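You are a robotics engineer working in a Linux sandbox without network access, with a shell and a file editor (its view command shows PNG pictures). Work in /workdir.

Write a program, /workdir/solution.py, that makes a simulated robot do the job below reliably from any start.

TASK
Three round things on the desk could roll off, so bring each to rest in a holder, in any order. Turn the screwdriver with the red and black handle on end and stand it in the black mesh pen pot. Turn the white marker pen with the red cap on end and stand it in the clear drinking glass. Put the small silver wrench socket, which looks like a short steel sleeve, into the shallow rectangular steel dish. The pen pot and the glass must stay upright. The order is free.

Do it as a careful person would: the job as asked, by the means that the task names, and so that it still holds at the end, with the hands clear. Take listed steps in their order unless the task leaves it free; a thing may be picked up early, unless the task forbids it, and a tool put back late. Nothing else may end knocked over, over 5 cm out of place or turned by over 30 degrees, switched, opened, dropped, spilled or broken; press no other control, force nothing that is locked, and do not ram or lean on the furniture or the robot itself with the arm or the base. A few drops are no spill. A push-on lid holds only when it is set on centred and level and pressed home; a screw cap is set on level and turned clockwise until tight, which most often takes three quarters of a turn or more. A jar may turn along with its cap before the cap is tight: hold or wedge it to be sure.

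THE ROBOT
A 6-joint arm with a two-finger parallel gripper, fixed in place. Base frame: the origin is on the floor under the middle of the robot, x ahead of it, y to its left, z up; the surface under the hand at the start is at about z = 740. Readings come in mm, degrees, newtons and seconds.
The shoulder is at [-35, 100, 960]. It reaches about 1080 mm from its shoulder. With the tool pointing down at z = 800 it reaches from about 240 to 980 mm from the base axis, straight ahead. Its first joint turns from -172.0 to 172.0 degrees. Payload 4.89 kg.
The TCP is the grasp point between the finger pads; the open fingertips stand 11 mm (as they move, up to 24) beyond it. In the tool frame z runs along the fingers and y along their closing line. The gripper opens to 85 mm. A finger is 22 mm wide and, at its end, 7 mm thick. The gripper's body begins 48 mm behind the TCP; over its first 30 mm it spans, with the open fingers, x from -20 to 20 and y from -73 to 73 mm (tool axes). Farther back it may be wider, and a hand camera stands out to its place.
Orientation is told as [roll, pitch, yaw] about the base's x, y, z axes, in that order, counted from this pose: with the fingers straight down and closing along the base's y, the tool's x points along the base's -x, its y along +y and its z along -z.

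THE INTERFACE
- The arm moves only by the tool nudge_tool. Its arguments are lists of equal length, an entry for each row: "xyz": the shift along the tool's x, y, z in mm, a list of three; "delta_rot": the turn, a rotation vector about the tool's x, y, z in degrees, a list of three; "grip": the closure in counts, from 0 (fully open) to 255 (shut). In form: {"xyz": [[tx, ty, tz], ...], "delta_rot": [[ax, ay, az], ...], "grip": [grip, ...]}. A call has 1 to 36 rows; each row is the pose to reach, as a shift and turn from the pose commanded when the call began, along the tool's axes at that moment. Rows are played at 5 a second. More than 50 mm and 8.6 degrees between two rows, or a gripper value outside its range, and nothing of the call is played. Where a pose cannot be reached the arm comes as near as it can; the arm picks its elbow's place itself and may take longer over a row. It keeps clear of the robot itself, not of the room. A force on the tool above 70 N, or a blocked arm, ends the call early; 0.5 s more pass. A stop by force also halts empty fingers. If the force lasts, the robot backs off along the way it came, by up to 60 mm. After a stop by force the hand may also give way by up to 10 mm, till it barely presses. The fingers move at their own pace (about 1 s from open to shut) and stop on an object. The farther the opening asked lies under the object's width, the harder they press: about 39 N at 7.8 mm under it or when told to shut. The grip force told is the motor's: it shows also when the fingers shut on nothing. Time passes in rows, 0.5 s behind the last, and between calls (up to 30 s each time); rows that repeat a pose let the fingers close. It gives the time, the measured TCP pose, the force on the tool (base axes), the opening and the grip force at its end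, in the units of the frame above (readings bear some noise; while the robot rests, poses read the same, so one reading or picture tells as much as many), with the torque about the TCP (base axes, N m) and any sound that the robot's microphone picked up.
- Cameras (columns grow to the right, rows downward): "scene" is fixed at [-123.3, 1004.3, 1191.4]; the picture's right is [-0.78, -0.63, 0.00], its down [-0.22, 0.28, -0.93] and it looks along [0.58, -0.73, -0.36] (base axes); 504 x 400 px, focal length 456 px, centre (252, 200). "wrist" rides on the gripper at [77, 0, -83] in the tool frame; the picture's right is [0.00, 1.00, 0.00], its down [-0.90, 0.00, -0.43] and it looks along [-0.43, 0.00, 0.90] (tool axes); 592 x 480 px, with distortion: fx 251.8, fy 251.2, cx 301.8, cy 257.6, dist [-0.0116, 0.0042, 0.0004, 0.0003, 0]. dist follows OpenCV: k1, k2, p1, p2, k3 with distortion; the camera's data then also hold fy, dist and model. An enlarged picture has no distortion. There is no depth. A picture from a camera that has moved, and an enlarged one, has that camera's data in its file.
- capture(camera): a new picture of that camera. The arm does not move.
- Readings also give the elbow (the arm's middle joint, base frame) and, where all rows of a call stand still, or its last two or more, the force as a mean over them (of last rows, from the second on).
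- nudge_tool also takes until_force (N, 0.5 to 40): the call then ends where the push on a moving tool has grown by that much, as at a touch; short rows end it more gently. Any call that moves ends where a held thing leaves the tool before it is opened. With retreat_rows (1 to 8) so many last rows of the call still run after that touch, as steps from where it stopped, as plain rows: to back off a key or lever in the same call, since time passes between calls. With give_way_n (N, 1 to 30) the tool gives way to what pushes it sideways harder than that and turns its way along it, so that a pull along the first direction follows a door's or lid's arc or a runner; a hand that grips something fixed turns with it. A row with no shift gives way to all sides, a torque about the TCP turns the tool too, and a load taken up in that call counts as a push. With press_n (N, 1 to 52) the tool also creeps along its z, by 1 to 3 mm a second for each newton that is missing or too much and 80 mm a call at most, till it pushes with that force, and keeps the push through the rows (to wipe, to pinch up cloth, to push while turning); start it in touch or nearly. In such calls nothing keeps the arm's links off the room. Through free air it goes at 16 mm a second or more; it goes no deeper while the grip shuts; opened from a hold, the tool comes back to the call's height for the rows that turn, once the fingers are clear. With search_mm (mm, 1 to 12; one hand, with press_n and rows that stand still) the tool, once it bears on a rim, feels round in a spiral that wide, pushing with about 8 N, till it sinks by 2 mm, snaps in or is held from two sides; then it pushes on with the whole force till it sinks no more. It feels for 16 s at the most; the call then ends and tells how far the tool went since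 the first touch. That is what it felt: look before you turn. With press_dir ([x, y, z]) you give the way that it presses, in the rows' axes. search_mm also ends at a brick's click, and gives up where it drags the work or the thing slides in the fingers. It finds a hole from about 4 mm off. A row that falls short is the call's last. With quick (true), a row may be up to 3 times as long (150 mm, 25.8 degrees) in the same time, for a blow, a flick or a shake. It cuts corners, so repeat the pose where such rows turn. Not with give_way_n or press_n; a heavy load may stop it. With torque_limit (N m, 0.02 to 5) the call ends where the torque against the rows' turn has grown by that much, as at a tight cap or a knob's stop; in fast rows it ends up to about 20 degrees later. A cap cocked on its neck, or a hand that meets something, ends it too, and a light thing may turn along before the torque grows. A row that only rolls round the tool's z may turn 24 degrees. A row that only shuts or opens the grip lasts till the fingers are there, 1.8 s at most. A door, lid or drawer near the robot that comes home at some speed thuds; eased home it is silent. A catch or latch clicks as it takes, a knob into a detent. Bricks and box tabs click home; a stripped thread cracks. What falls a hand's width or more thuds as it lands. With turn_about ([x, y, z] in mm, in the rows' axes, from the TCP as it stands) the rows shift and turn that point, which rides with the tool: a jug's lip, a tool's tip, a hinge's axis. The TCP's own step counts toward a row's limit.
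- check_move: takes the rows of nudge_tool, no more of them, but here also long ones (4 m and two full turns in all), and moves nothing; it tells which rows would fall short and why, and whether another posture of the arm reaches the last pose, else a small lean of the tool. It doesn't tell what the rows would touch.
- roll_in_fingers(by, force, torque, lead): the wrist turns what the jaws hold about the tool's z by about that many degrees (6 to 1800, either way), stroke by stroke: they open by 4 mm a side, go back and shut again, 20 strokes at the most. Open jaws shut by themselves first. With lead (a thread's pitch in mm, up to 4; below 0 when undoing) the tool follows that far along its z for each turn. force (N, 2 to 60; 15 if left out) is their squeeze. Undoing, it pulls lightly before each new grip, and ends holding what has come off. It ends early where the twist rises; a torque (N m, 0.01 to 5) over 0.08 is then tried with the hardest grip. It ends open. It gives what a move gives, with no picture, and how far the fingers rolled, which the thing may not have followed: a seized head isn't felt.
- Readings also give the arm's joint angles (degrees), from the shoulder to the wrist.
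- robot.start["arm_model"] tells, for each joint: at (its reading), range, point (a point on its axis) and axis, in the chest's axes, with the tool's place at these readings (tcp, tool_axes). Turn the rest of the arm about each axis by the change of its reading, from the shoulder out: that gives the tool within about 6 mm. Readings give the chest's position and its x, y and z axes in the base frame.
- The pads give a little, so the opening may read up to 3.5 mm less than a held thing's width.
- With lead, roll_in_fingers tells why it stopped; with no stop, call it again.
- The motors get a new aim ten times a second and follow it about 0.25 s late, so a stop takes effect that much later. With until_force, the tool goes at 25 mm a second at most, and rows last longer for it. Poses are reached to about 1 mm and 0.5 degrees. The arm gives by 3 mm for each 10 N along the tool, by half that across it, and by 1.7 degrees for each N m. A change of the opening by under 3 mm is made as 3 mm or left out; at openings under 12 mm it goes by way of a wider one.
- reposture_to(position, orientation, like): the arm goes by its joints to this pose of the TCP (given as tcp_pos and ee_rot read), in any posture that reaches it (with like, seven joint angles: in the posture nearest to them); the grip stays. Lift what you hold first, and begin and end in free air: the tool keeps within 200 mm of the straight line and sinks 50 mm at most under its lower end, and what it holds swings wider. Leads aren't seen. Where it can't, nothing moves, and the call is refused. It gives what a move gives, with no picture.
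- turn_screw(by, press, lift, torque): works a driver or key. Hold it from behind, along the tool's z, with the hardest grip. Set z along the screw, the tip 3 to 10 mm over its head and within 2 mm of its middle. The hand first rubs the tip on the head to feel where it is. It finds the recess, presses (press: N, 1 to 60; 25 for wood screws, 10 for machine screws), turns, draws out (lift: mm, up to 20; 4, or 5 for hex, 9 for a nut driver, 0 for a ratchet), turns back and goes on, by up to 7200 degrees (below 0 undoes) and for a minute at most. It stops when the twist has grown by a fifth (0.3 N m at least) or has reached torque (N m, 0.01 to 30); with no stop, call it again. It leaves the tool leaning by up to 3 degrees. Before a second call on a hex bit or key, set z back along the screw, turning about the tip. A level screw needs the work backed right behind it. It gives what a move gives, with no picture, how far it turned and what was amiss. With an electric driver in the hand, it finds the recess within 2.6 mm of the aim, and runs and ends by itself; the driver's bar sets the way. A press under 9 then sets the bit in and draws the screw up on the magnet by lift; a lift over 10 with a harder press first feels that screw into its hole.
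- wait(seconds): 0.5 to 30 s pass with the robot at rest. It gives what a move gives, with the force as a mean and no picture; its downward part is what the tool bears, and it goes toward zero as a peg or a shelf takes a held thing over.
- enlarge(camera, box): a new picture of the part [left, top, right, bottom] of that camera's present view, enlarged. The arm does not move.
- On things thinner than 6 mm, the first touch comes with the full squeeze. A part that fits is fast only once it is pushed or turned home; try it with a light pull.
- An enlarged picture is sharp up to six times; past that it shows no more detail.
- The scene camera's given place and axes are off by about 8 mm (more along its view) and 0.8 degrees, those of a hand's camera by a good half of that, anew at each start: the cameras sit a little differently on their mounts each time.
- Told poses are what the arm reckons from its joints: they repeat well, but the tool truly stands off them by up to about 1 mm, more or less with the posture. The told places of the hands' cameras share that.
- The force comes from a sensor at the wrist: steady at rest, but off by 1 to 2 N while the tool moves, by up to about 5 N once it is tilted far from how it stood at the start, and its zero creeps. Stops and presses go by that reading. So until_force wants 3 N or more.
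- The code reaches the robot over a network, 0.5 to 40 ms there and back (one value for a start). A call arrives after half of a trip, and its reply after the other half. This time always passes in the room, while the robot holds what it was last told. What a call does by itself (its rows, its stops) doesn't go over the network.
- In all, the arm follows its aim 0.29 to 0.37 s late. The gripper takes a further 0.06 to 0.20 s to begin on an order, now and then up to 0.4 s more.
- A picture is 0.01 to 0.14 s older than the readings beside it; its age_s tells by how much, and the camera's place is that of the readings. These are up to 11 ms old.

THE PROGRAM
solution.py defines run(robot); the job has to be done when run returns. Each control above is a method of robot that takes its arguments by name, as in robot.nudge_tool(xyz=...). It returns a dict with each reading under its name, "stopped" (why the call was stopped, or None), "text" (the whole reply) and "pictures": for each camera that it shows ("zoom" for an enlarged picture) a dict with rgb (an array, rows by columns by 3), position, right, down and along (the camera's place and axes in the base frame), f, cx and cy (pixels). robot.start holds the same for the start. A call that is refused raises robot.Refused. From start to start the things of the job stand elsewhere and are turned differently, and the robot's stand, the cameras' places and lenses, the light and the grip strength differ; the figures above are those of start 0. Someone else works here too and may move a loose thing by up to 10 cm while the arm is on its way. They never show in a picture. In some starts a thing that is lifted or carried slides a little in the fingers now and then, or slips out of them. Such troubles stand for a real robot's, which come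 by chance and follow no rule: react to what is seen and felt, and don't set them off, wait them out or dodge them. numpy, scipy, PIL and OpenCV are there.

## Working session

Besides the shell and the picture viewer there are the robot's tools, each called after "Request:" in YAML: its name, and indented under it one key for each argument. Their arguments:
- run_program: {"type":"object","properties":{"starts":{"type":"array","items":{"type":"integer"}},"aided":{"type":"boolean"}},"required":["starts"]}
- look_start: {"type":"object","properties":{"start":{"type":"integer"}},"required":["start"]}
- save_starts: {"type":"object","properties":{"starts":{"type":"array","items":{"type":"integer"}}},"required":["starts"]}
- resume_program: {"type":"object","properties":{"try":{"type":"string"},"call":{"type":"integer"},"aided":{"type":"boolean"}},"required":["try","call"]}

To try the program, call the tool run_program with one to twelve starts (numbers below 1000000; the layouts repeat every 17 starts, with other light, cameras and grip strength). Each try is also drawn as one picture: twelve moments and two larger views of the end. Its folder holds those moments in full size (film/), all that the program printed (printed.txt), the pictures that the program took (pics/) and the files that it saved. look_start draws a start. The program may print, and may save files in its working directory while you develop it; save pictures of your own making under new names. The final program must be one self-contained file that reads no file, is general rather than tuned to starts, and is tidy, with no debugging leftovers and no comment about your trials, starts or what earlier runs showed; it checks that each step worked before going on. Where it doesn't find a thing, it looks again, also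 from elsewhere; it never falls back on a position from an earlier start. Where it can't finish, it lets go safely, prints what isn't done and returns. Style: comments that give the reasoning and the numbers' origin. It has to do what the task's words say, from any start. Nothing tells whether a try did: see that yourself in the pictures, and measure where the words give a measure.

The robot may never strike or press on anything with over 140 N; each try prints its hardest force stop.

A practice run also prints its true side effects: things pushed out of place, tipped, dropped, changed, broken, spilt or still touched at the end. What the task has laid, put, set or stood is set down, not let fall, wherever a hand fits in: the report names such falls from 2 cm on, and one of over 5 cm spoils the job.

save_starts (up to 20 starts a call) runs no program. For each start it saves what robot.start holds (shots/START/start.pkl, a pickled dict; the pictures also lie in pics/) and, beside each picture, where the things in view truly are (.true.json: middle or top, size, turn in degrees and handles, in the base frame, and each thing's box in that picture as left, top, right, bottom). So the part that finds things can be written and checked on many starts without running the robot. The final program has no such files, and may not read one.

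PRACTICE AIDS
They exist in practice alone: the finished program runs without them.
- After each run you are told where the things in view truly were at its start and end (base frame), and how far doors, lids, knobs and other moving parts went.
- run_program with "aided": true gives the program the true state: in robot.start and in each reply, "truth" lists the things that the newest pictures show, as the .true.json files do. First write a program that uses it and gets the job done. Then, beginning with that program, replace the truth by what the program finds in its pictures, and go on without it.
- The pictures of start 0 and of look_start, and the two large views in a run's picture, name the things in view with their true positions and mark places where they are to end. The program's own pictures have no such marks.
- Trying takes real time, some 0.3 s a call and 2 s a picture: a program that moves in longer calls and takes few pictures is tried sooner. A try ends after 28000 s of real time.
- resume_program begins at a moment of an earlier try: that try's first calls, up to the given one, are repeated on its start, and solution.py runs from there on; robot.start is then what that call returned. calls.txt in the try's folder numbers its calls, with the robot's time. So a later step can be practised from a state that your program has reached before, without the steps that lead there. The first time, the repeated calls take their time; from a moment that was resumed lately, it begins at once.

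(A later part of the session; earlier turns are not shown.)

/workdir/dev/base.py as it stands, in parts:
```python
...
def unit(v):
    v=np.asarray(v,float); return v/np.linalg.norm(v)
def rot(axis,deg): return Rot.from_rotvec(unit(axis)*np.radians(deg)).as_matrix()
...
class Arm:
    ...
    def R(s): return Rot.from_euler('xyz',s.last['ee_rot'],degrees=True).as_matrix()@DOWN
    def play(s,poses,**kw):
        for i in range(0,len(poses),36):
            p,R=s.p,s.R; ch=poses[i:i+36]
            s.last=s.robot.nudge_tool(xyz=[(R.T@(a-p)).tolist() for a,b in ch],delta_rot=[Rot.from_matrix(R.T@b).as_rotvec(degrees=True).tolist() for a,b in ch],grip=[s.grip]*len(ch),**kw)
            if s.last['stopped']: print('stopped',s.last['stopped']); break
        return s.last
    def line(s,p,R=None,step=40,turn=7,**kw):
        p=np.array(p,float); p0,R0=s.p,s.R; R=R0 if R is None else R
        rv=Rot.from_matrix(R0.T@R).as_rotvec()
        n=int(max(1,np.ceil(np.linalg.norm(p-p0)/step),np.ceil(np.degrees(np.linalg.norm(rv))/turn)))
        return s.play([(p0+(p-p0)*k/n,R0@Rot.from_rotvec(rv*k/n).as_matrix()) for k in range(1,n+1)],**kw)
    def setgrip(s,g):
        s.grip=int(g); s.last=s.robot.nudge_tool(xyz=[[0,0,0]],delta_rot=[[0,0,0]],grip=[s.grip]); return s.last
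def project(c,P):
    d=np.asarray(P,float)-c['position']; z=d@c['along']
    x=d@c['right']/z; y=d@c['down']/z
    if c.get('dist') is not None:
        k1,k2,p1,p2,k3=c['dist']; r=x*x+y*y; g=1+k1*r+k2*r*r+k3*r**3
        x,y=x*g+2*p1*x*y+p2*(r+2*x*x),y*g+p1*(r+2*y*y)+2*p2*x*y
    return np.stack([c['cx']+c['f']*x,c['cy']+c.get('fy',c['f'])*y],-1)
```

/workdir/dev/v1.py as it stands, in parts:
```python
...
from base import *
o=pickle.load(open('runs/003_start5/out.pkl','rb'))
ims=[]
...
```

View /workdir/pics/hand.png

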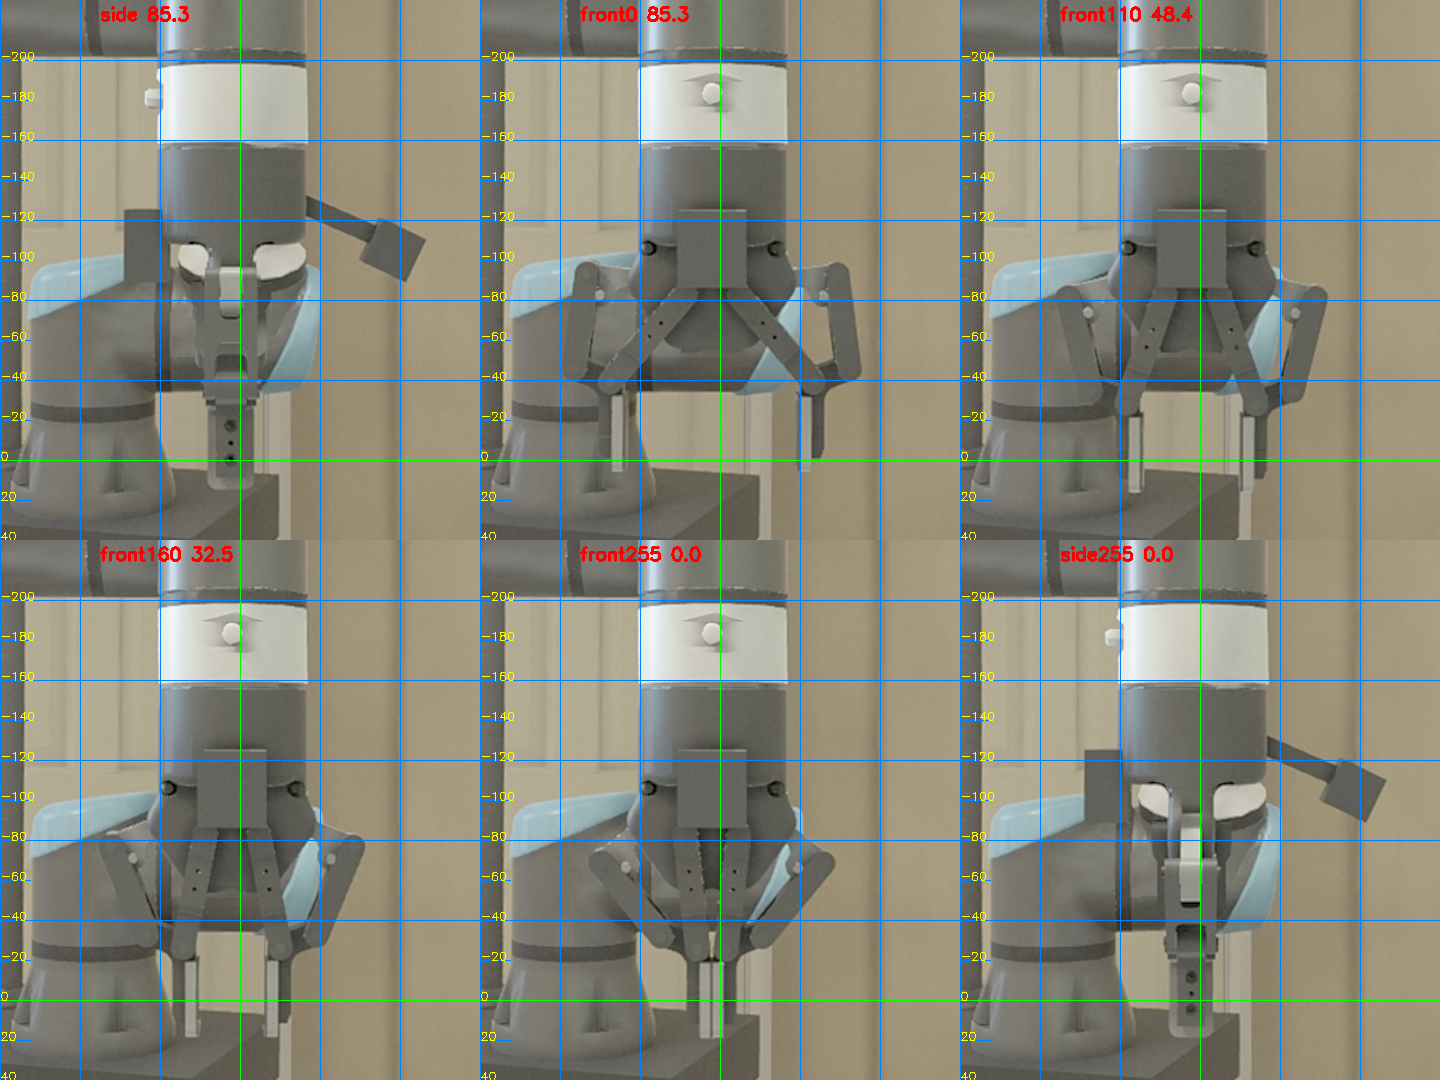

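View /workdir/pics/things.png

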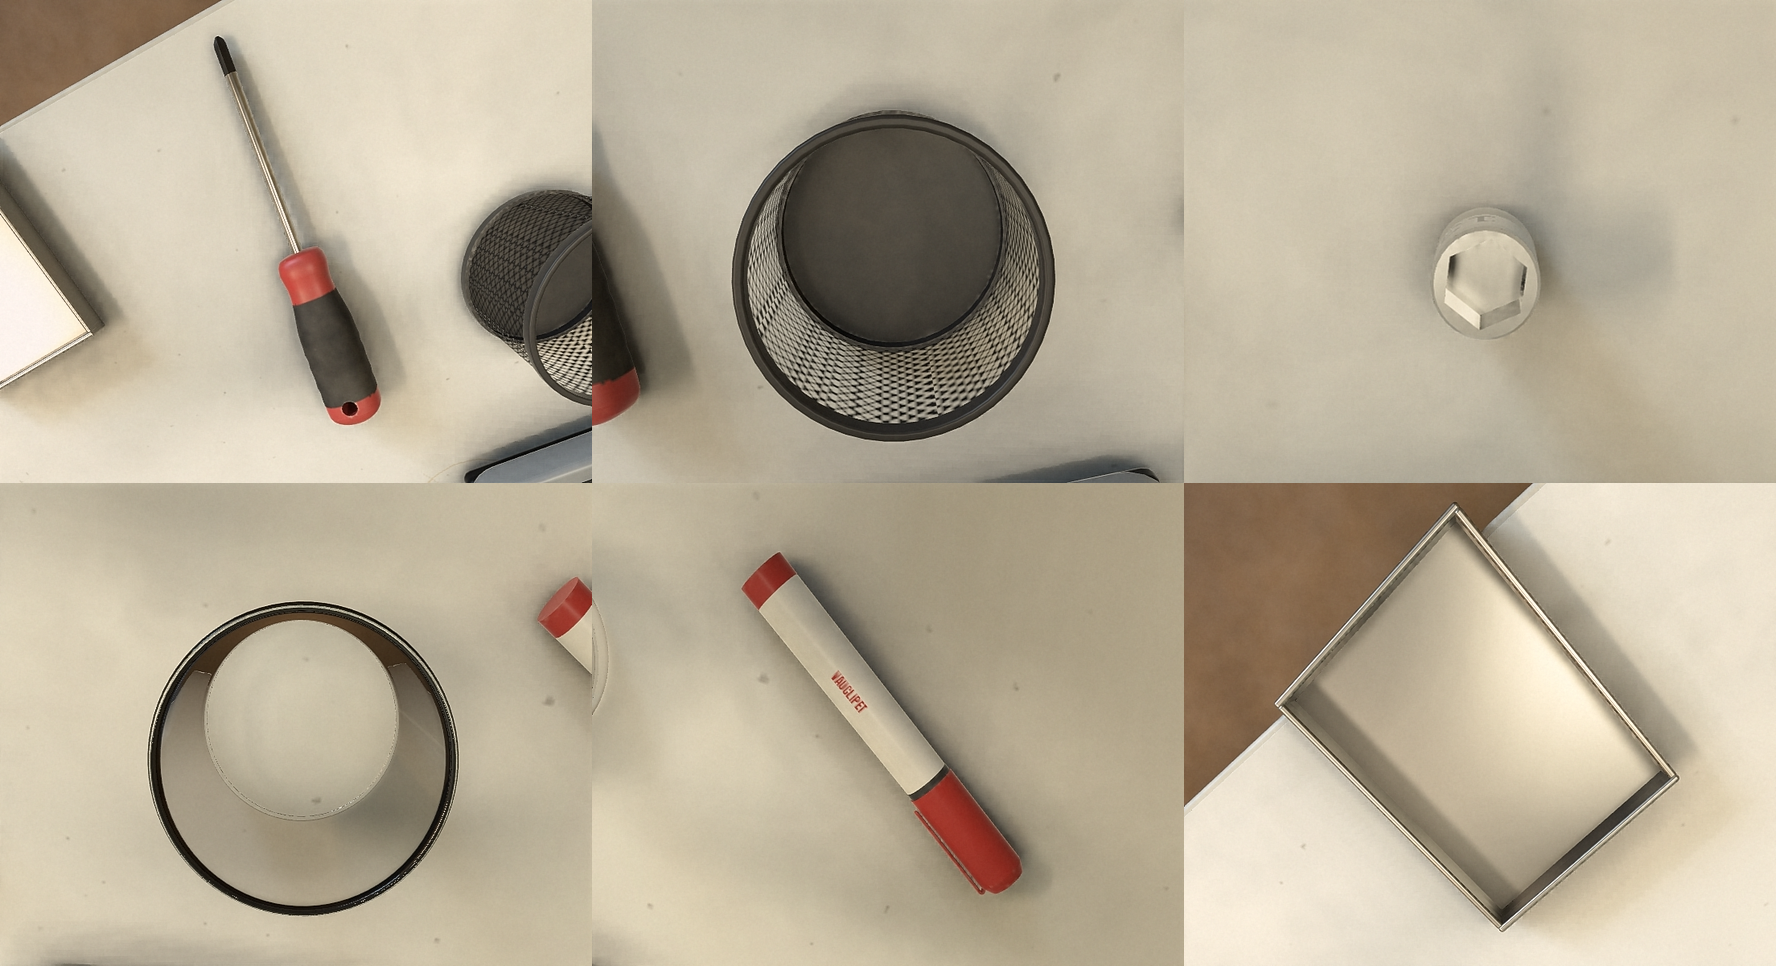

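```bash
cd /workdir; cat > dev/v2.py <<'E'
import sys; sys.path.insert(0,'dev')
from base import *
o={t:c for t,p,R,w,c in pickle.load(open('runs/003_start5/out.pkl','rb'))}
ims=[]
for n,c0,yaw in [('sd',(619,236,755),-137),('marker',(277,612,749),105)]:
    c=o[n]; a=np.array([np.cos(np.radians(yaw)),np.sin(np.radians(yaw)),0]); b=np.cross(a,Z)
    u,v=np.meshgrid(np.arange(-120,120,.2),np.arange(-30,30,.2))
    m=project(c,np.array(c0)+u[...,None]*a+v[...,None]*b).astype(np.float32)
    im=cv2.remap(c['rgb'],m[...,0],m[...,1],cv2.INTER_CUBIC)
    for k in range(-110,120,10):
        cv2.line(im,((k+120)*5,0),((k+120)*5,300 if k%20==0 else 40),(0,130,255),1); cv2.putText(im,str(k),((k+120)*5,12),0,.4,(0,0,0))
    for k in range(-20,21,10): cv2.line(im,(0,(k+30)*5),(1200,(k+30)*5),(0,130,255),1)
    ims.append(im)
cv2.imwrite('pics/m.png',np.vstack(ims)[...,::-1])
E
python3 dev/v2.py
```

```text
(no output)
```

View /workdir/pics/m.png

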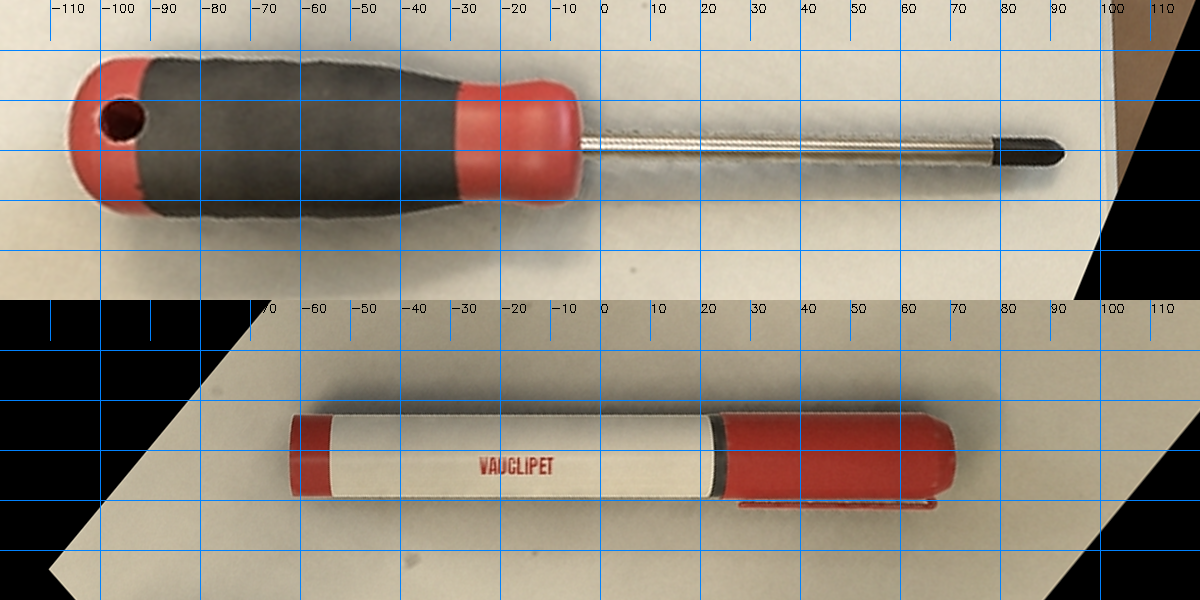

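```bash
cd /workdir; cat >> dev/base.py <<'E'
BASE=np.array([60,0,960.]); SIDE=134.; UPPER=425.; FORE=392.; LINK=100.; TOOL=242.
def frame(p,z):
    W=p-TOOL*z-BASE
    q1=np.arctan2(W[1],W[0])-np.arcsin(SIDE/np.hypot(W[0],W[1]))
    u=np.array([np.cos(q1),np.sin(q1),0]); l=np.cross(Z,u); e=unit(np.cross(z,l))
    return W,q1,u,l,e
def ik(p,R):
    z,x=R[:,2],R[:,0]
    W,q1,u,l,e=frame(p,z); W1=W-LINK*e; a,h=W1@u,W1[2]
    q4=np.arccos(np.clip((a*a+h*h-UPPER**2-FORE**2)/(2*UPPER*FORE),-1,1))
    q2=np.arctan2(a,h)-np.arctan2(FORE*np.sin(q4),UPPER+FORE*np.cos(q4))
    q5=q2+q4+np.arctan2(e[2],e@u); q6=np.arccos(z@l)
    q7=np.arctan2(np.cross(-e,x)@z,-e@x)
    return np.degrees([q1,q2,q4,q5,q6,q7])
def orient(p,z,q7):
    e=frame(p,z)[4]; x=rot(z,q7)@-e
    return np.column_stack([x,np.cross(z,x),z])
def path(p0,R0,p1,R1):
    a,b=ik(p0,R0)[5],ik(p1,R1)[5]
    n=int(np.ceil(max(1,np.linalg.norm(p1-p0)/35,(abs(a-b)+np.degrees(np.arccos(np.clip(R0[:,2]@R1[:,2],-1,1)))+np.linalg.norm(p1-p0)/8)/6)))
    out=[]
    for k in range(1,n+1):
        t=k/n; p=p0+(p1-p0)*t
        out.append((p,orient(p,unit(R0[:,2]*(1-t)+R1[:,2]*t),a+(b-a)*t)))
    return out
def counts(w): return int(np.clip(np.interp(w,[0,15.1,32.5,48.4,65.3,85.3],[252,210,160,110,60,0]),0,255))
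E
cat dev/base.py > solution.py; cat >> solution.py <<'E'
MODE={4:('tip',0,0),21:('tip',26,-30),38:('tip',0,-28),55:('butt',15,-12)}
def run(robot):
    a=Arm(robot)
    def go(p,R):
        r=a.play(path(a.p,a.R,np.array(p,float),R)); print('go',np.round(ik(a.p,a.R),1),r['joint angles'],np.round(a.p-p,1),r['clock']); return r
    def truth():
        T={}
        for c in('scene','wrist'):
            r=robot.capture(camera=c); T.update({t['name']:t for t in r['truth']})
        for n in('cross screwdriver','pen pot'): print('  ',T.get(n))
        return T
    T={t['name']:t for t in robot.start['truth']}
    sd=T['cross screwdriver']; pot=np.array(T['pen pot']['centre'])
    end,lam,foot=MODE[SEL]
    ax=np.array([np.cos(np.radians(sd['yaw'])),np.sin(np.radians(sd['yaw'])),0])
    c=np.array(sd['centre'])
    if end=='tip': g=c-47*ax; L=149; d=ax; w=48
    else: g=c+25*ax; L=127; d=-ax; w=30
    al=25
    z=-Z*np.cos(np.radians(al))+d*np.sin(np.radians(al)); x=unit(d-z*(d@z)); R=np.column_stack([x,np.cross(z,x),z])
    if abs(ik(g,R)[5])>170: R=R@np.diag([-1,-1,1.])
    p=g-z*12
    a.grip=counts(w)
    go(p-z*150,R); truth(); a.line(p,R,step=20); r=a.setgrip(255); print(r['text'])
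    loc=R.T@(g+d*L-p); dl=R.T@d
    r=a.line(p+[0,0,60],R,step=20); print(robot.wait(seconds=1)['text']); truth()
    a.line(p+[0,0,260],R)
    h=rot(Z,-25)@unit(pot*[1,1,0]); dw=-Z*np.cos(np.radians(lam))-h*np.sin(np.radians(lam))
    th=np.radians(90-al-lam); z2=-Z*np.cos(th)+h*np.sin(th)
    A=np.column_stack([dl,np.cross([0,0,1],dl),np.cross(dl,np.cross([0,0,1],dl))]); A/=np.linalg.norm(A,axis=0)
    B=np.column_stack([dw,np.cross(z2,dw),np.cross(dw,np.cross(z2,dw))]); B/=np.linalg.norm(B,axis=0)
    R2=B@A.T
    F=np.array([pot[0],pot[1],745])+h*foot; p2=F-R2@loc
    go(p2-dw*135,R2); truth()
    a.line(p2-dw*12,R2,step=15)
    r=a.line(p2-dw*12-Z*22,R2,step=1.5,until_force=4); print(r['text'],'tip z',(a.p+a.R@loc)[2]); truth()
    r=a.setgrip(counts(w+6)); print(r['text']); robot.wait(seconds=1); truth()
    a.line(a.p-z2*80,R2,step=15); robot.wait(seconds=3); truth()
    u=project(robot.start['pictures']['scene'],pot+[0,0,40]); robot.enlarge(camera='scene',box=[int(u[0]-60),int(u[1]-50),int(u[0]+60),int(u[1]+50)])
E
cp solution.py dev/exp1.py; echo "SEL=4" >> solution.py
```

```text
(no output)
```

Request:
run_program:
  starts: [4]
  aided: true

```text
start 4: the program ran to its end; ended at 31 s after 26 calls; force stops 0; side effects: none; picture: runs/004_start4/film.png
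truly, at the start (base frame, mm): cross screwdriver middle [877.0, 143.0, 755.0], turned 154.0 degrees; pen pot middle [409.0, 387.0, 789.0], turned -142.0 degrees; marker pen middle [309.0, 581.0, 749.0], turned 152.0 degrees; tumbler middle [511.0, 293.0, 786.0], turned 106.0 degrees; socket middle [635.0, 320.0, 754.0], turned -132.0 degrees; steel parts dish middle [749.0, 46.0, 750.0], turned 67.0 degrees
truly, at the end (base frame, mm): cross screwdriver middle [877.0, 143.0, 755.0], turned 154.0 degrees; pen pot middle [409.0, 387.0, 789.0], turned -142.0 degrees; marker pen middle [309.0, 581.0, 749.0], turned 152.0 degrees; tumbler middle [511.0, 293.0, 786.0], turned 106.0 degrees; socket middle [635.0, 320.0, 754.0], turned -132.0 degrees; steel parts dish middle [749.0, 46.0, 750.0], turned 67.0 degrees; kitchen scale tare button middle [561.0, 540.0, 759.0], slid to -0.0 (shut 0.0, open 2.0); kitchen scale middle [583.0, 640.0, 749.0], turned -45.0 degrees; throttle stick middle [722.0, 505.0, 806.0], turned to -26.0 degrees (shut -26.0, open 26.0)
truly, parts that move: checker step key slides from 0 (shut) to 2 (open) mm: -0 at the start, -0 to -0 on the way, -0 at the end; elevator stick turns from 0 (shut) to 26 (open) degrees: 0 at the start, 0 to 0 on the way, 0 at the end; aileron gimbal turns from 0 (shut) to 26 (open) degrees: 0 at the start, 0 to 0 on the way, 0 at the end; motor hold switch turns from -18 (shut) to 18 (open) degrees: 18 at the start, 18 to 18 on the way, 18 at the end; tester mode key slides from 0 (shut) to 2 (open) mm: -0 at the start, -0 to -0 on the way, -0 at the end; throttle stick turns from -26 (shut) to 26 (open) degrees: -26 at the start, -26 to -26 on the way, -26 at the end; rudder gimbal turns from 0 (shut) to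 26 (open) degrees: 0 at the start, 0 to 0 on the way, 0 at the end; kitchen scale tare button slides from 0 (shut) to 2 (open) mm: -0 at the start, -0 to -0 on the way, -0 at the end
0, 'foot_top_z': [740.0, 771.0], 'handles': [[928.0, 118.0, 755.0]]}
   {'name': 'pen pot', 'centre': [409.0, 387.0, 789.0], 'size': [80.0, 80.0, 98.0], 'yaw': -142.0, 'tilt': 0, 'foot_top_z': [740.0, 838.0]}
go [ 44.4   8.1 139.8 210.4 113.6  11.8] [44.5, 8.1, 0.0, 139.8, 210.5, 113.7, 11.8] [0.1 0.5 1.1] 15.9
   {'name': 'cross screwdriver', 'centre': [877.0, 143.0, 755.0], 'size': [204.0, 34.0, 31.0], 'yaw': 154.0, 'tilt': 0, 'foot_top_z': [740.0, 771.0], 'handles': [[928.0, 118.0, 755.0]]}
   {'name': 'pen pot', 'centre': [409.0, 387.0, 789.0], 'size': [80.0, 80.0, 98.0], 'yaw': -142.0, 'tilt': 0, 'foot_top_z': [740.0, 838.0]}
clock: 22.0
tcp_pos: [398.8, 383.5, 889.3]
ee_rot: [0.2, -65.0, 18.0]
wrist_force: [0.5, -3.4, -2.0]
ft_torque: [0.29, -0.26, 0.36]
grip_width: 0.0
finger_force: 17.1
joint angles: [44.3, 38.0, 0.0, 141.2, 241.7, 113.5, 11.8]
elbow: [241.9, 187.8, 1295.0]
joints allow a turn about the tool's z of: [160.0, -180.0]
chest position: [0.1, 0.0, 960.0]
chest axes: [[1.0, 0.0, 0.0], [0.0, 1.0, 0.0], [0.0, 0.0, 1.0]] tip z 735.2287738873117
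   {'name': 'cross screwdriver', 'centre': [877.0, 143.0, 755.0], 'size': [204.0, 34.0, 31.0], 'yaw': 154.0, 'tilt': 0, 'foot_top_z': [740.0, 771.0], 'handles': [[928.0, 118.0, 755.0]]}
   {'name': 'pen pot', 'centre': [409.0, 387.0, 789.0], 'size': [80.0, 80.0, 98.0], 'yaw': -142.0, 'tilt': 0, 'foot_top_z': [740.0, 838.0]}
clock: 23.7
tcp_pos: [398.8, 383.5, 889.3]
ee_rot: [0.2, -65.0, 18.0]
wrist_force: [0.6, -2.9, -1.9]
mean force: [0.52, -3.11, -2.04]
ft_torque: [0.25, -0.24, 0.32]
grip_width: 54.2
finger_force: 0.1
joint angles: [44.3, 38.0, 0.0, 141.2, 241.7, 113.5, 11.8]
elbow: [241.9, 187.8, 1295.0]
joints allow a turn about the tool's z of: [160.0, -180.0]
chest position: [0.1, 0.0, 960.0]
chest axes: [[1.0, 0.0, 0.0], [0.0, 1.0, 0.0], [0.0, 0.0, 1.0]]
   {'name': 'cross screwdriver', 'centre': [877.0, 143.0, 755.0], 'size': [204.0, 34.0, 31.0], 'yaw': 154.0, 'tilt': 0, 'foot_top_z': [740.0, 771.0], 'handles': [[928.0, 118.0, 755.0]]}
   {'name': 'pen pot', 'centre': [409.0, 387.0, 789.0], 'size': [80.0, 80.0, 98.0], 'yaw': -142.0, 'tilt': 0, 'foot_top_z': [740.0, 838.0]}
   {'name': 'cross screwdriver', 'centre': [877.0, 143.0, 755.0], 'size': [204.0, 34.0, 31.0], 'yaw': 154.0, 'tilt': 0, 'foot_top_z': [740.0, 771.0], 'handles': [[928.0, 118.0, 755.0]]}
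   {'name': 'pen pot', 'centre': [409.0, 387.0, 789.0], 'size': [80.0, 80.0, 98.0], 'yaw': -142.0, 'tilt': 0, 'foot_top_z': [740.0, 838.0]}
```

```bash
cd /workdir; head -32 runs/004_start4/printed.txt | cut -c1-150
```

```text
go [-2.6 70.5  5.  57.1 81.8 20.7] [-2.5, 70.3, 0.0, 5.3, 57.2, 81.9, 20.6] [-114.7   40.    40.3] 4.1
   {'name': 'cross screwdriver', 'centre': [877.0, 143.0, 755.0], 'size': [204.0, 34.0, 31.0], 'yaw': 154.0, 'tilt': 0, 'foot_top_z': [740.0, 771.0], 
   {'name': 'pen pot', 'centre': [409.0, 387.0, 789.0], 'size': [80.0, 80.0, 98.0], 'yaw': -142.0, 'tilt': 0, 'foot_top_z': [740.0, 838.0]}
clock: 6.6
tcp_pos: [871.9, 130.4, 914.4]
ee_rot: [0.9, 20.6, -24.3]
wrist_force: [0.0, 1.2, 1.4]
mean force: [0.14, 1.06, 1.34]
ft_torque: [-0.16, -0.07, 0.07]
grip_width: 0.0
finger_force: 17.1
joint angles: [-2.7, 72.7, 0.0, 4.5, 58.3, 81.7, 20.4]
elbow: [466.0, -11.9, 1087.0]
joints allow a turn about the tool's z of: [150.0, -190.0]
chest position: [0.1, 0.0, 960.0]
chest axes: [[1.0, 0.0, 0.0], [0.0, 1.0, 0.0], [0.0, 0.0, 1.0]]
clock: 9.0
tcp_pos: [874.2, 129.3, 906.5]
ee_rot: [0.8, 20.7, -24.7]
wrist_force: [0.1, 1.0, 1.1]
mean force: [-0.16, 0.94, 1.2]
ft_torque: [-0.14, -0.05, 0.06]
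grip_width: 0.0
finger_force: 16.9
joint angles: [-2.8, 73.4, 0.0, 4.1, 58.6, 81.7, 20.7]
elbow: [467.0, -12.9, 1081.0]
chest position: [0.1, 0.0, 960.0]
chest axes: [[1.0, 0.0, 0.0], [0.0, 1.0, 0.0], [0.0, 0.0, 1.0]]
   {'name': 'cross screwdriver', 'centre': [877.0, 143.0, 755.0], 'size': [204.0, 34.0, 31.0], 'yaw': 154.0, 'tilt': 0, 'foot_top_z': [740.0, 771.0], 
   {'name': 'pen pot', 'centre': [409.0, 387.0, 789.0], 'size': [80.0, 80.0, 98.0], 'yaw': -142.0, 'tilt': 0, 'foot_top_z': [740.0, 838.0]}
go [ 44.4   8.1 139.8 210.4 113.6  11.8] [44.5, 8.1, 0.0, 139.8, 210.5, 113.7, 11.8] [0.1 0.5 1.1] 15.9
   {'name': 'cross screwdriver', 'centre': [877.0, 143.0, 755.0], 'size': [204.0, 34.0, 31.0], 'yaw': 154.0, 'tilt': 0, 'foot_top_z': [740.0, 771.0], 
```

```bash
cd /workdir; sed -i "s/^MODE=.*/MODE={656:('tip',0,0),712:('tip',26,-30),619:('tip',0,-28),557:('butt',15,-12)}/; s/MODE\[SEL\]/MODE[int(sd['centre'][0])]/; s/for n in('cross screwdriver','pen pot'): print('  ',T.get(n))/print([[T[n][k] for k in ('centre','yaw','tilt','foot_top_z')] for n in('cross screwdriver','pen pot') if n in T])/; s/r\['text'\]/[r[k] for k in ('stopped','tcp_pos','wrist_force','ft_torque','grip_width','finger_force')]/g; s/print(robot.wait(seconds=1)\['text'\])/r=robot.wait(seconds=1); print(r['mean force'],r['ft_torque'],r['grip_width'])/" dev/exp1.py; cp dev/exp1.py solution.py
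```

```text
(no output)
```

Request:
run_program:
  starts: [8,13,5,3]
  aided: true

```text
start 8: the program ran to its end; ended at 31 s after 26 calls; force stops 0; side effects: none; picture: runs/005_start8/film.png
truly, at the start (base frame, mm): cross screwdriver middle [656.0, 279.0, 755.0], turned 162.0 degrees; pen pot middle [599.0, 461.0, 789.0], turned -40.0 degrees; marker pen middle [232.0, 789.0, 749.0], turned 88.0 degrees; tumbler middle [350.0, 611.0, 786.0], turned 130.0 degrees; socket middle [440.0, 473.0, 754.0], turned -163.0 degrees; steel parts dish middle [846.0, 110.0, 750.0], turned 157.0 degrees; kitchen scale tare button middle [526.0, 647.0, 759.0], slid to -0.0 (shut 0.0, open 2.0)
truly, at the end (base frame, mm): cross screwdriver middle [578.0, 454.0, 829.0], turned 21.0 degrees; pen pot middle [599.0, 461.0, 789.0], turned -40.0 degrees; marker pen middle [232.0, 789.0, 749.0], turned 88.0 degrees; tumbler middle [350.0, 611.0, 786.0], turned 130.0 degrees; socket middle [440.0, 473.0, 754.0], turned -163.0 degrees; steel parts dish middle [846.0, 110.0, 750.0], turned 157.0 degrees; transmitter power switch middle [698.0, 564.0, 790.0], slid to 0.0 (shut 0.0, open 10.0); kitchen scale tare button middle [526.0, 647.0, 759.0], slid to -0.0 (shut 0.0, open 2.0); throttle stick middle [686.0, 612.0, 806.0], turned to -26.0 degrees (shut -26.0, open 26.0); radio transmitter middle [731.0, 590.0, 768.0], turned -45.0 degrees; elevator stick middle [763.0, 555.0, 810.0], turned to 0.0 degrees (shut 0.0, open 26.0); rudder gimbal middle [696.0, 622.0, 777.0], turned to 0.0 degrees (shut 0.0, open 26.0); aileron gimbal middle [763.0, 555.0, 777.0], turned to 0.0 degrees (shut 0.0, open 26.0); motor hold switch middle [809.0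, 575.0, 804.0], turned to 18.0 degrees (shut -18.0, open 18.0); kitchen scale middle [548.0, 746.0, 749.0], turned -45.0 degrees; cell checker middle [841.0, 403.0, 749.0], turned -45.0 degrees
truly, parts that move: kitchen scale tare button slides from 0 (shut) to 2 (open) mm: -0 at the start, -0 to -0 on the way, -0 at the end; elevator stick turns from 0 (shut) to 26 (open) degrees: 0 at the start, 0 to 0 on the way, 0 at the end; aileron gimbal turns from 0 (shut) to 26 (open) degrees: 0 at the start, 0 to 0 on the way, 0 at the end; throttle stick turns from -26 (shut) to 26 (open) degrees: -26 at the start, -26 to -26 on the way, -26 at the end; checker step key slides from 0 (shut) to 2 (open) mm: -0 at the start, -0 to -0 on the way, -0 at the end; transmitter power switch slides from 0 (shut) to 10 (open) mm: 0 at the start, 0 to 0 on the way, 0 at the end; rudder gimbal turns from 0 (shut) to 26 (open) degrees: 0 at the start, 0 to 0 on the way, 0 at the end; tester knob turns from -120 (shut) to 120 (open) degrees: 0 at the start, 0 to 0 on the way, 0 at the end
go [ 5.5 53.1 44.9 74.9 80.3 21.3] [5.5, 53.1, 0.0, 44.9, 74.9, 80.3, 21.3] [ 0.4  0.2 -0. ] 4.1
[[[656.0, 279.0, 755.0], 162.0, 0, [740.0, 771.0]], [[599.0, 461.0, 789.0], -40.0, 0, [740.0, 838.0]]]
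[None, [704.7, 263.0, 765.3], [0.3, 0.0, 2.5], [-0.02, -0.1, 0.03], 33.2, 33.9]
[0.61, 0.18, 0.13] [-0.1, -0.01, 0.05] 33.2
[[[657.0, 278.0, 816.0], 162.0, 0, [800.0, 832.0]], [[599.0, 461.0, 789.0], -40.0, 0, [740.0, 838.0]]]
go [ 37.8  27.1 110.8 200.3 113.2  11.5] [37.8, 27.0, 0.0, 110.8, 200.3, 113.1, 11.5] [ 0.8  1.4 -0.1] 17.6
[[[600.0, 462.0, 984.0], 5.0, 90, [882.0, 1086.0]], [[599.0, 461.0, 789.0], -40.0, 0, [740.0, 838.0]]]
stopped stopped in row 13: the force on the tool changed by as much as was asked; the commanded pose now lies on the row's line, as far along as the tool got
["stopped in row 13: the force on the tool changed by as much as was asked; the commanded pose now lies on the row's line, as far along as the tool got", [588.1, 458.7, 896.2], [1.0, -0.1, -2.9], [0.13, -0.29, -0.04], 32.8, 33.9] tip z 742.1286291161983
[[[599.0, 461.0, 846.0], 23.0, 90, [744.0, 948.0]], [[599.0, 461.0, 789.0], -40.0, 0, [740.0, 838.0]]]
[None, [588.1, 458.7, 896.2], [1.1, -0.2, -3.2], [0.14, -0.32, -0.04], 53.6, 0.0]
[[[579.0, 455.0, 842.0], 20.0, 102, [738.0, 946.0]], [[599.0, 461.0, 789.0], -40.0, 0, [740.0, 838.0]]]
[[[578.0, 454.0, 829.0], 21.0, 118, [731.0, 928.0]], [[599.0, 461.0, 789.0], -40.0, 0, [740.0, 838.0]]]

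start 13: the program ran to its end; ended at 30 s after 26 calls; force stops 0; side effects: pen pot tipped; pen pot was pushed out of place; picture: runs/005_start13/film.png
truly, at the start (base frame, mm): cross screwdriver middle [712.0, 158.0, 755.0], turned 142.0 degrees; pen pot middle [517.0, 366.0, 789.0], turned 127.0 degrees; marker pen middle [340.0, 735.0, 749.0], turned 168.0 degrees; tumbler middle [446.0, 568.0, 786.0], turned -113.0 degrees; socket middle [722.0, 356.0, 754.0], turned 35.0 degrees; steel parts dish middle [954.0, 179.0, 750.0], turned 28.0 degrees
truly, at the end (base frame, mm): cross screwdriver middle [602.0, 371.0, 755.0], turned -167.0 degrees; pen pot middle [820.0, -8.0, 39.0], turned 5.0 degrees; marker pen middle [340.0, 735.0, 749.0], turned 168.0 degrees; tumbler middle [446.0, 568.0, 786.0], turned -113.0 degrees; socket middle [722.0, 356.0, 754.0], turned 35.0 degrees; steel parts dish middle [954.0, 179.0, 750.0], turned 28.0 degrees; kitchen scale tare button middle [597.0, 647.0, 759.0], slid to -0.0 (shut 0.0, open 2.0); transmitter power switch middle [768.0, 564.0, 790.0], slid to 0.0 (shut 0.0, open 10.0); throttle stick middle [757.0, 612.0, 806.0], turned to -26.0 degrees (shut -26.0, open 26.0); radio transmitter middle [801.0, 590.0, 768.0], turned -45.0 degrees; elevator stick middle [833.0, 555.0, 810.0], turned to 0.0 degrees (shut 0.0, open 26.0); rudder gimbal middle [767.0, 622.0, 777.0], turned to 0.0 degrees (shut 0.0, open 26.0); aileron gimbal middle [833.0, 555.0, 777.0], turned to 0.0 degrees (shut 0.0, open 26.0)
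truly, parts that move: checker step key slides from 0 (shut) to 2 (open) mm: -0 at the start, -0 to -0 on the way, -0 at the end; aileron gimbal turns from 0 (shut) to 26 (open) degrees: 0 at the start, 0 to 0 on the way, 0 at the end; elevator stick turns from 0 (shut) to 26 (open) degrees: 0 at the start, 0 to 0 on the way, 0 at the end; throttle stick turns from -26 (shut) to 26 (open) degrees: -26 at the start, -26 to -26 on the way, -26 at the end; kitchen scale tare button slides from 0 (shut) to 2 (open) mm: -0 at the start, -0 to -0 on the way, -0 at the end; rudder gimbal turns from 0 (shut) to 26 (open) degrees: 0 at the start, 0 to 0 on the way, 0 at the end; transmitter power switch slides from 0 (shut) to 10 (open) mm: 0 at the start, 0 to 0 on the way, 0 at the end; motor hold switch turns from -18 (shut) to 18 (open) degrees: 18 at the start, 18 to 18 on the way, 18 at the end
go [-7.7 51.7 47.9 77.6 77.8 28.1] [-7.7, 51.7, 0.0, 47.9, 77.6, 77.8, 28.1] [-0.4 -0.5 -0.8] 4.1
[[[712.0, 158.0, 755.0], 142.0, 0, [740.0, 771.0]], [[517.0, 366.0, 789.0], 127.0, 0, [740.0, 838.0]]]
[None, [753.4, 126.0, 766.8], [0.1, 1.1, 1.0], [-0.17, -0.05, 0.0], 33.2, 35.4]
[-0.26, 1.25, -0.32] [-0.23, -0.08, 0.0] 33.2
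[[[712.0, 158.0, 814.0], 142.0, 1, [798.0, 830.0]], [[517.0, 366.0, 789.0], 127.0, 0, [740.0, 838.0]]]
go [ 27.4  16.  110.4 164.2 100.7  13.6] [27.4, 16.0, 0.0, 110.5, 164.3, 100.6, 13.6] [ 0.3 -0.  -0.1] 17.1
[[[596.0, 380.0, 956.0], -171.0, 69, [854.0, 1057.0]], [[517.0, 366.0, 789.0], 127.0, 0, [740.0, 838.0]]]
stopped stopped in row 8: the force on the tool changed by as much as was asked; the commanded pose now lies on the row's line, as far along as the tool got
["stopped in row 8: the force on the tool changed by as much as was asked; the commanded pose now lies on the row's line, as far along as the tool got", [549.2, 371.6, 892.7], [2.2, -1.9, -0.2], [0.26, 0.16, 0.25], 31.7, 34.3] tip z 749.6564473393474
[[[542.0, 370.0, 839.0], -170.0, 69, [737.0, 940.0]], [[564.0, -13.0, 40.0], 2.0, 90, [-2.0, 82.0]]]
[None, [549.2, 371.6, 892.7], [1.8, -1.7, -0.5], [0.25, 0.15, 0.24], 53.7, 0.0]
[[[602.0, 371.0, 755.0], -167.0, 0, [740.0, 771.0]], [[820.0, -8.0, 39.0], 5.0, 90, [-10.0, 88.0]]]
[[[602.0, 371.0, 755.0], -167.0, 0, [740.0, 771.0]], [[820.0, -8.0, 39.0], 5.0, 90, [-10.0, 88.0]]]

start 5: the program ran to its end; ended at 32 s after 26 calls; force stops 0; side effects: none; picture: runs/005_start5/film.png
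truly, at the start (base frame, mm): cross screwdriver middle [619.0, 236.0, 755.0], turned -137.0 degrees; pen pot middle [582.0, 364.0, 789.0], turned 96.0 degrees; marker pen middle [277.0, 612.0, 749.0], turned 105.0 degrees; tumbler middle [385.0, 529.0, 786.0], turned -169.0 degrees; socket middle [513.0, 457.0, 754.0], turned -26.0 degrees; steel parts dish middle [695.0, 73.0, 750.0], turned 49.0 degrees; transmitter power switch middle [698.0, 493.0, 790.0], slid to 0.0 (shut 0.0, open 10.0); elevator stick middle [763.0, 484.0, 810.0], turned to 0.0 degrees (shut 0.0, open 26.0); checker step key middle [849.0, 300.0, 759.0], slid to -0.0 (shut 0.0, open 2.0); cell checker middle [841.0, 332.0, 749.0], turned -45.0 degrees; throttle stick middle [687.0, 541.0, 806.0], turned to -26.0 degrees (shut -26.0, open 26.0); aileron gimbal middle [763.0, 484.0, 777.0], turned to 0.0 degrees (shut 0.0, open 26.0); radio transmitter middle [731.0, 519.0, 768.0], turned -45.0 degrees
truly, at the end (base frame, mm): cross screwdriver middle [547.0, 359.0, 839.0], turned 24.0 degrees; pen pot middle [582.0, 364.0, 789.0], turned 96.0 degrees; marker pen middle [277.0, 612.0, 749.0], turned 105.0 degrees; tumbler middle [385.0, 529.0, 786.0], turned -169.0 degrees; socket middle [513.0, 457.0, 754.0], turned -26.0 degrees; steel parts dish middle [695.0, 73.0, 750.0], turned 49.0 degrees; kitchen scale tare button middle [526.0, 576.0, 759.0], slid to -0.0 (shut 0.0, open 2.0); transmitter power switch middle [698.0, 493.0, 790.0], slid to 0.0 (shut 0.0, open 10.0); throttle stick middle [687.0, 541.0, 806.0], turned to -26.0 degrees (shut -26.0, open 26.0); radio transmitter middle [731.0, 519.0, 768.0], turned -45.0 degrees; rudder gimbal middle [697.0, 551.0, 777.0],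 turned to 0.0 degrees (shut 0.0, open 26.0); elevator stick middle [763.0, 484.0, 810.0], turned to 0.0 degrees (shut 0.0, open 26.0); aileron gimbal middle [763.0, 484.0, 777.0], turned to 0.0 degrees (shut 0.0, open 26.0); kitchen scale middle [548.0, 675.0, 749.0], turned -45.0 degrees; motor hold switch middle [809.0, 504.0, 804.0], turned to 18.0 degrees (shut -18.0, open 18.0); cell checker middle [841.0, 332.0, 749.0], turned -45.0 degrees
truly, parts that move: transmitter power switch slides from 0 (shut) to 10 (open) mm: 0 at the start, 0 to 0 on the way, 0 at the end; elevator stick turns from 0 (shut) to 26 (open) degrees: 0 at the start, 0 to 0 on the way, 0 at the end; checker step key slides from 0 (shut) to 2 (open) mm: -0 at the start, -0 to -0 on the way, -0 at the end; throttle stick turns from -26 (shut) to 26 (open) degrees: -26 at the start, -26 to -26 on the way, -26 at the end; aileron gimbal turns from 0 (shut) to 26 (open) degrees: 0 at the start, 0 to 0 on the way, 0 at the end; motor hold switch turns from -18 (shut) to 18 (open) degrees: 18 at the start, 18 to 18 on the way, 18 at the end; rudder gimbal turns from 0 (shut) to 26 (open) degrees: 0 at the start, 0 to 0 on the way, 0 at the end; kitchen scale tare button slides from 0 (shut) to 2 (open) mm: -0 at the start, -0 to -0 on the way, -0 at the end
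go [ 18.7  50.   50.7  77.8  99.9 -22.2] [18.7, 50.0, 0.0, 50.7, 77.8, 99.9, -22.2] [-0.4 -0.1  0.1] 3.7
[[[619.0, 236.0, 755.0], -137.0, 0, [740.0, 771.0]], [[582.0, 364.0, 789.0], 96.0, 0, [740.0, 838.0]]]
[None, [657.4, 271.5, 766.6], [0.2, -1.7, 0.6], [0.27, 0.06, -0.12], 33.3, 44.7]
[-0.18, -1.93, -1.59] [0.22, 0.05, -0.11] 33.3
[[[619.0, 237.0, 815.0], -138.0, 0, [799.0, 830.0]], [[582.0, 364.0, 789.0], 96.0, 0, [740.0, 838.0]]]
go [ 33.   17.5 126.6 206.7 113.5  11.5] [33.1, 17.5, 0.0, 126.6, 206.6, 113.5, 11.6] [-0.4 -0.2  0.2] 17.8
[[[554.0, 360.0, 982.0], 132.0, 90, [880.0, 1084.0]], [[582.0, 364.0, 789.0], 96.0, 0, [740.0, 838.0]]]
stopped stopped in row 12: the force on the tool changed by as much as was asked; the commanded pose now lies on the row's line, as far along as the tool got
["stopped in row 12: the force on the tool changed by as much as was asked; the commanded pose now lies on the row's line, as far along as the tool got", [543.7, 359.5, 898.0], [-1.1, 3.9, 3.9], [-0.31, 0.36, -0.53], 33.3, 44.9] tip z 743.9287738873118
[[[554.0, 361.0, 846.0], 108.0, 90, [744.0, 948.0]], [[582.0, 364.0, 789.0], 96.0, 0, [740.0, 838.0]]]
[None, [543.7, 359.5, 898.0], [-1.0, 4.1, 3.7], [-0.29, 0.42, -0.53], 54.1, 0.1]
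[[[547.0, 359.0, 839.0], 24.0, 104, [735.0, 943.0]], [[582.0, 364.0, 789.0], 96.0, 0, [740.0, 838.0]]]
[[[547.0, 359.0, 839.0], 24.0, 104, [735.0, 943.0]], [[582.0, 364.0, 789.0], 96.0, 0, [740.0, 838.0]]]

start 3: the program ran to its end; ended at 34 s after 26 calls; force stops 0; side effects: none; picture: runs/005_start3/film.png
truly, at the start (base frame, mm): cross screwdriver middle [557.0, 283.0, 755.0], turned -136.0 degrees; pen pot middle [514.0, 419.0, 789.0], turned -56.0 degrees; marker pen middle [252.0, 645.0, 749.0], turned 104.0 degrees; tumbler middle [394.0, 578.0, 786.0], turned -10.0 degrees; socket middle [387.0, 328.0, 754.0], turned 40.0 degrees; steel parts dish middle [761.0, 95.0, 750.0], turned 145.0 degrees
truly, at the end (base frame, mm): cross screwdriver middle [537.0, 422.0, 845.0], turned 10.0 degrees; pen pot middle [514.0, 419.0, 789.0], turned -56.0 degrees; marker pen middle [252.0, 645.0, 749.0], turned 104.0 degrees; tumbler middle [394.0, 578.0, 786.0], turned -10.0 degrees; socket middle [387.0, 328.0, 754.0], turned 40.0 degrees; steel parts dish middle [761.0, 95.0, 750.0], turned 145.0 degrees; kitchen scale tare button middle [526.0, 576.0, 759.0], slid to -0.0 (shut 0.0, open 2.0); transmitter power switch middle [698.0, 493.0, 790.0], slid to 0.0 (shut 0.0, open 10.0); throttle stick middle [687.0, 541.0, 806.0], turned to -26.0 degrees (shut -26.0, open 26.0); rudder gimbal middle [697.0, 551.0, 777.0], turned to 0.0 degrees (shut 0.0, open 26.0); radio transmitter middle [731.0, 519.0, 768.0], turned -45.0 degrees; elevator stick middle [763.0, 484.0, 810.0], turned to 0.0 degrees (shut 0.0, open 26.0); kitchen scale middle [548.0, 675.0, 749.0], turned -45.0 degrees; aileron gimbal middle [763.0, 484.0,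 777.0], turned to 0.0 degrees (shut 0.0, open 26.0); motor hold switch middle [809.0, 504.0, 804.0], turned to 18.0 degrees (shut -18.0, open 18.0); steel box latch middle [717.0, 689.0, 817.0], turned to -0.0 degrees (shut 0.0, open 110.0)
truly, parts that move: transmitter power switch slides from 0 (shut) to 10 (open) mm: 0 at the start, 0 to 0 on the way, 0 at the end; kitchen scale tare button slides from 0 (shut) to 2 (open) mm: -0 at the start, -0 to -0 on the way, -0 at the end; throttle stick turns from -26 (shut) to 26 (open) degrees: -26 at the start, -26 to -26 on the way, -26 at the end; elevator stick turns from 0 (shut) to 26 (open) degrees: 0 at the start, 0 to 0 on the way, 0 at the end; checker step key slides from 0 (shut) to 2 (open) mm: -0 at the start, -0 to -0 on the way, -0 at the end; aileron gimbal turns from 0 (shut) to 26 (open) degrees: 0 at the start, 0 to 0 on the way, 0 at the end; rudder gimbal turns from 0 (shut) to 26 (open) degrees: 0 at the start, 0 to 0 on the way, 0 at the end; steel box latch turns from 0 (shut) to 110 (open) degrees: -0 at the start, -0 to -0 on the way, -0 at the end
go [  1.9   1.5 137.9 158.6  73.3 140.9] [1.9, 1.5, 0.0, 137.9, 158.6, 73.3, 140.8] [ 0.1 -0.3 -0.7] 6.2
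[[[557.0, 283.0, 755.0], -136.0, 0, [740.0, 771.0]], [[514.0, 419.0, 789.0], -56.0, 0, [740.0, 838.0]]]
[None, [535.0, 261.6, 766.9], [0.8, 0.1, 2.8], [-0.08, 0.06, 0.0], 6.1, 38.2]
[0.48, 0.56, -1.47] [-0.08, 0.08, 0.0] 6.1
[[[558.0, 284.0, 813.0], -136.0, 3, [797.0, 830.0]], [[514.0, 419.0, 789.0], -56.0, 0, [740.0, 838.0]]]
go [ 34.7  18.9 115.9 182.9 105.6  13.7] [34.8, 18.9, 0.0, 115.9, 182.9, 105.7, 13.7] [ 0.8 -0.  -0.6] 21.5
[[[564.0, 431.0, 972.0], 12.0, 78, [868.0, 1075.0]], [[514.0, 419.0, 789.0], -56.0, 0, [740.0, 838.0]]]
stopped stopped in row 8: the force on the tool changed by as much as was asked; the commanded pose now lies on the row's line, as far along as the tool got
["stopped in row 8: the force on the tool changed by as much as was asked; the commanded pose now lies on the row's line, as far along as the tool got", [528.3, 422.1, 878.7], [-0.4, 0.5, -0.6], [-0.04, -0.1, -0.04], 6.1, 39.1] tip z 748.2337139170421
[[[532.0, 423.0, 845.0], 14.0, 78, [742.0, 949.0]], [[514.0, 419.0, 789.0], -56.0, 0, [740.0, 838.0]]]
[None, [528.3, 422.1, 878.7], [0.0, 1.0, -0.3], [-0.11, 0.01, -0.08], 36.0, 0.1]
[[[537.0, 422.0, 845.0], 10.0, 75, [741.0, 948.0]], [[514.0, 419.0, 789.0], -56.0, 0, [740.0, 838.0]]]
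[[[537.0, 422.0, 845.0], 10.0, 75, [741.0, 948.0]], [[514.0, 419.0, 789.0], -56.0, 0, [740.0, 838.0]]]
```

```bash
cd /workdir; ls runs/005_start13/pics | grep wrist.png | tr '\n' ' '; python3 -c "
import cv2,glob,numpy as np
rows=[]
for s in (13,8):
    f=sorted(glob.glob(f'runs/005_start{s}/pics/*wrist.png'))
    rows.append(np.hstack([cv2.imread(f[k]) for k in (1,2,3)]))
cv2.imwrite('pics/h.png',np.vstack(rows))"
```

```text
000_wrist.png 003_wrist.png 010_wrist.png 015_wrist.png 019_wrist.png 023_wrist.png 028_wrist.png 
```

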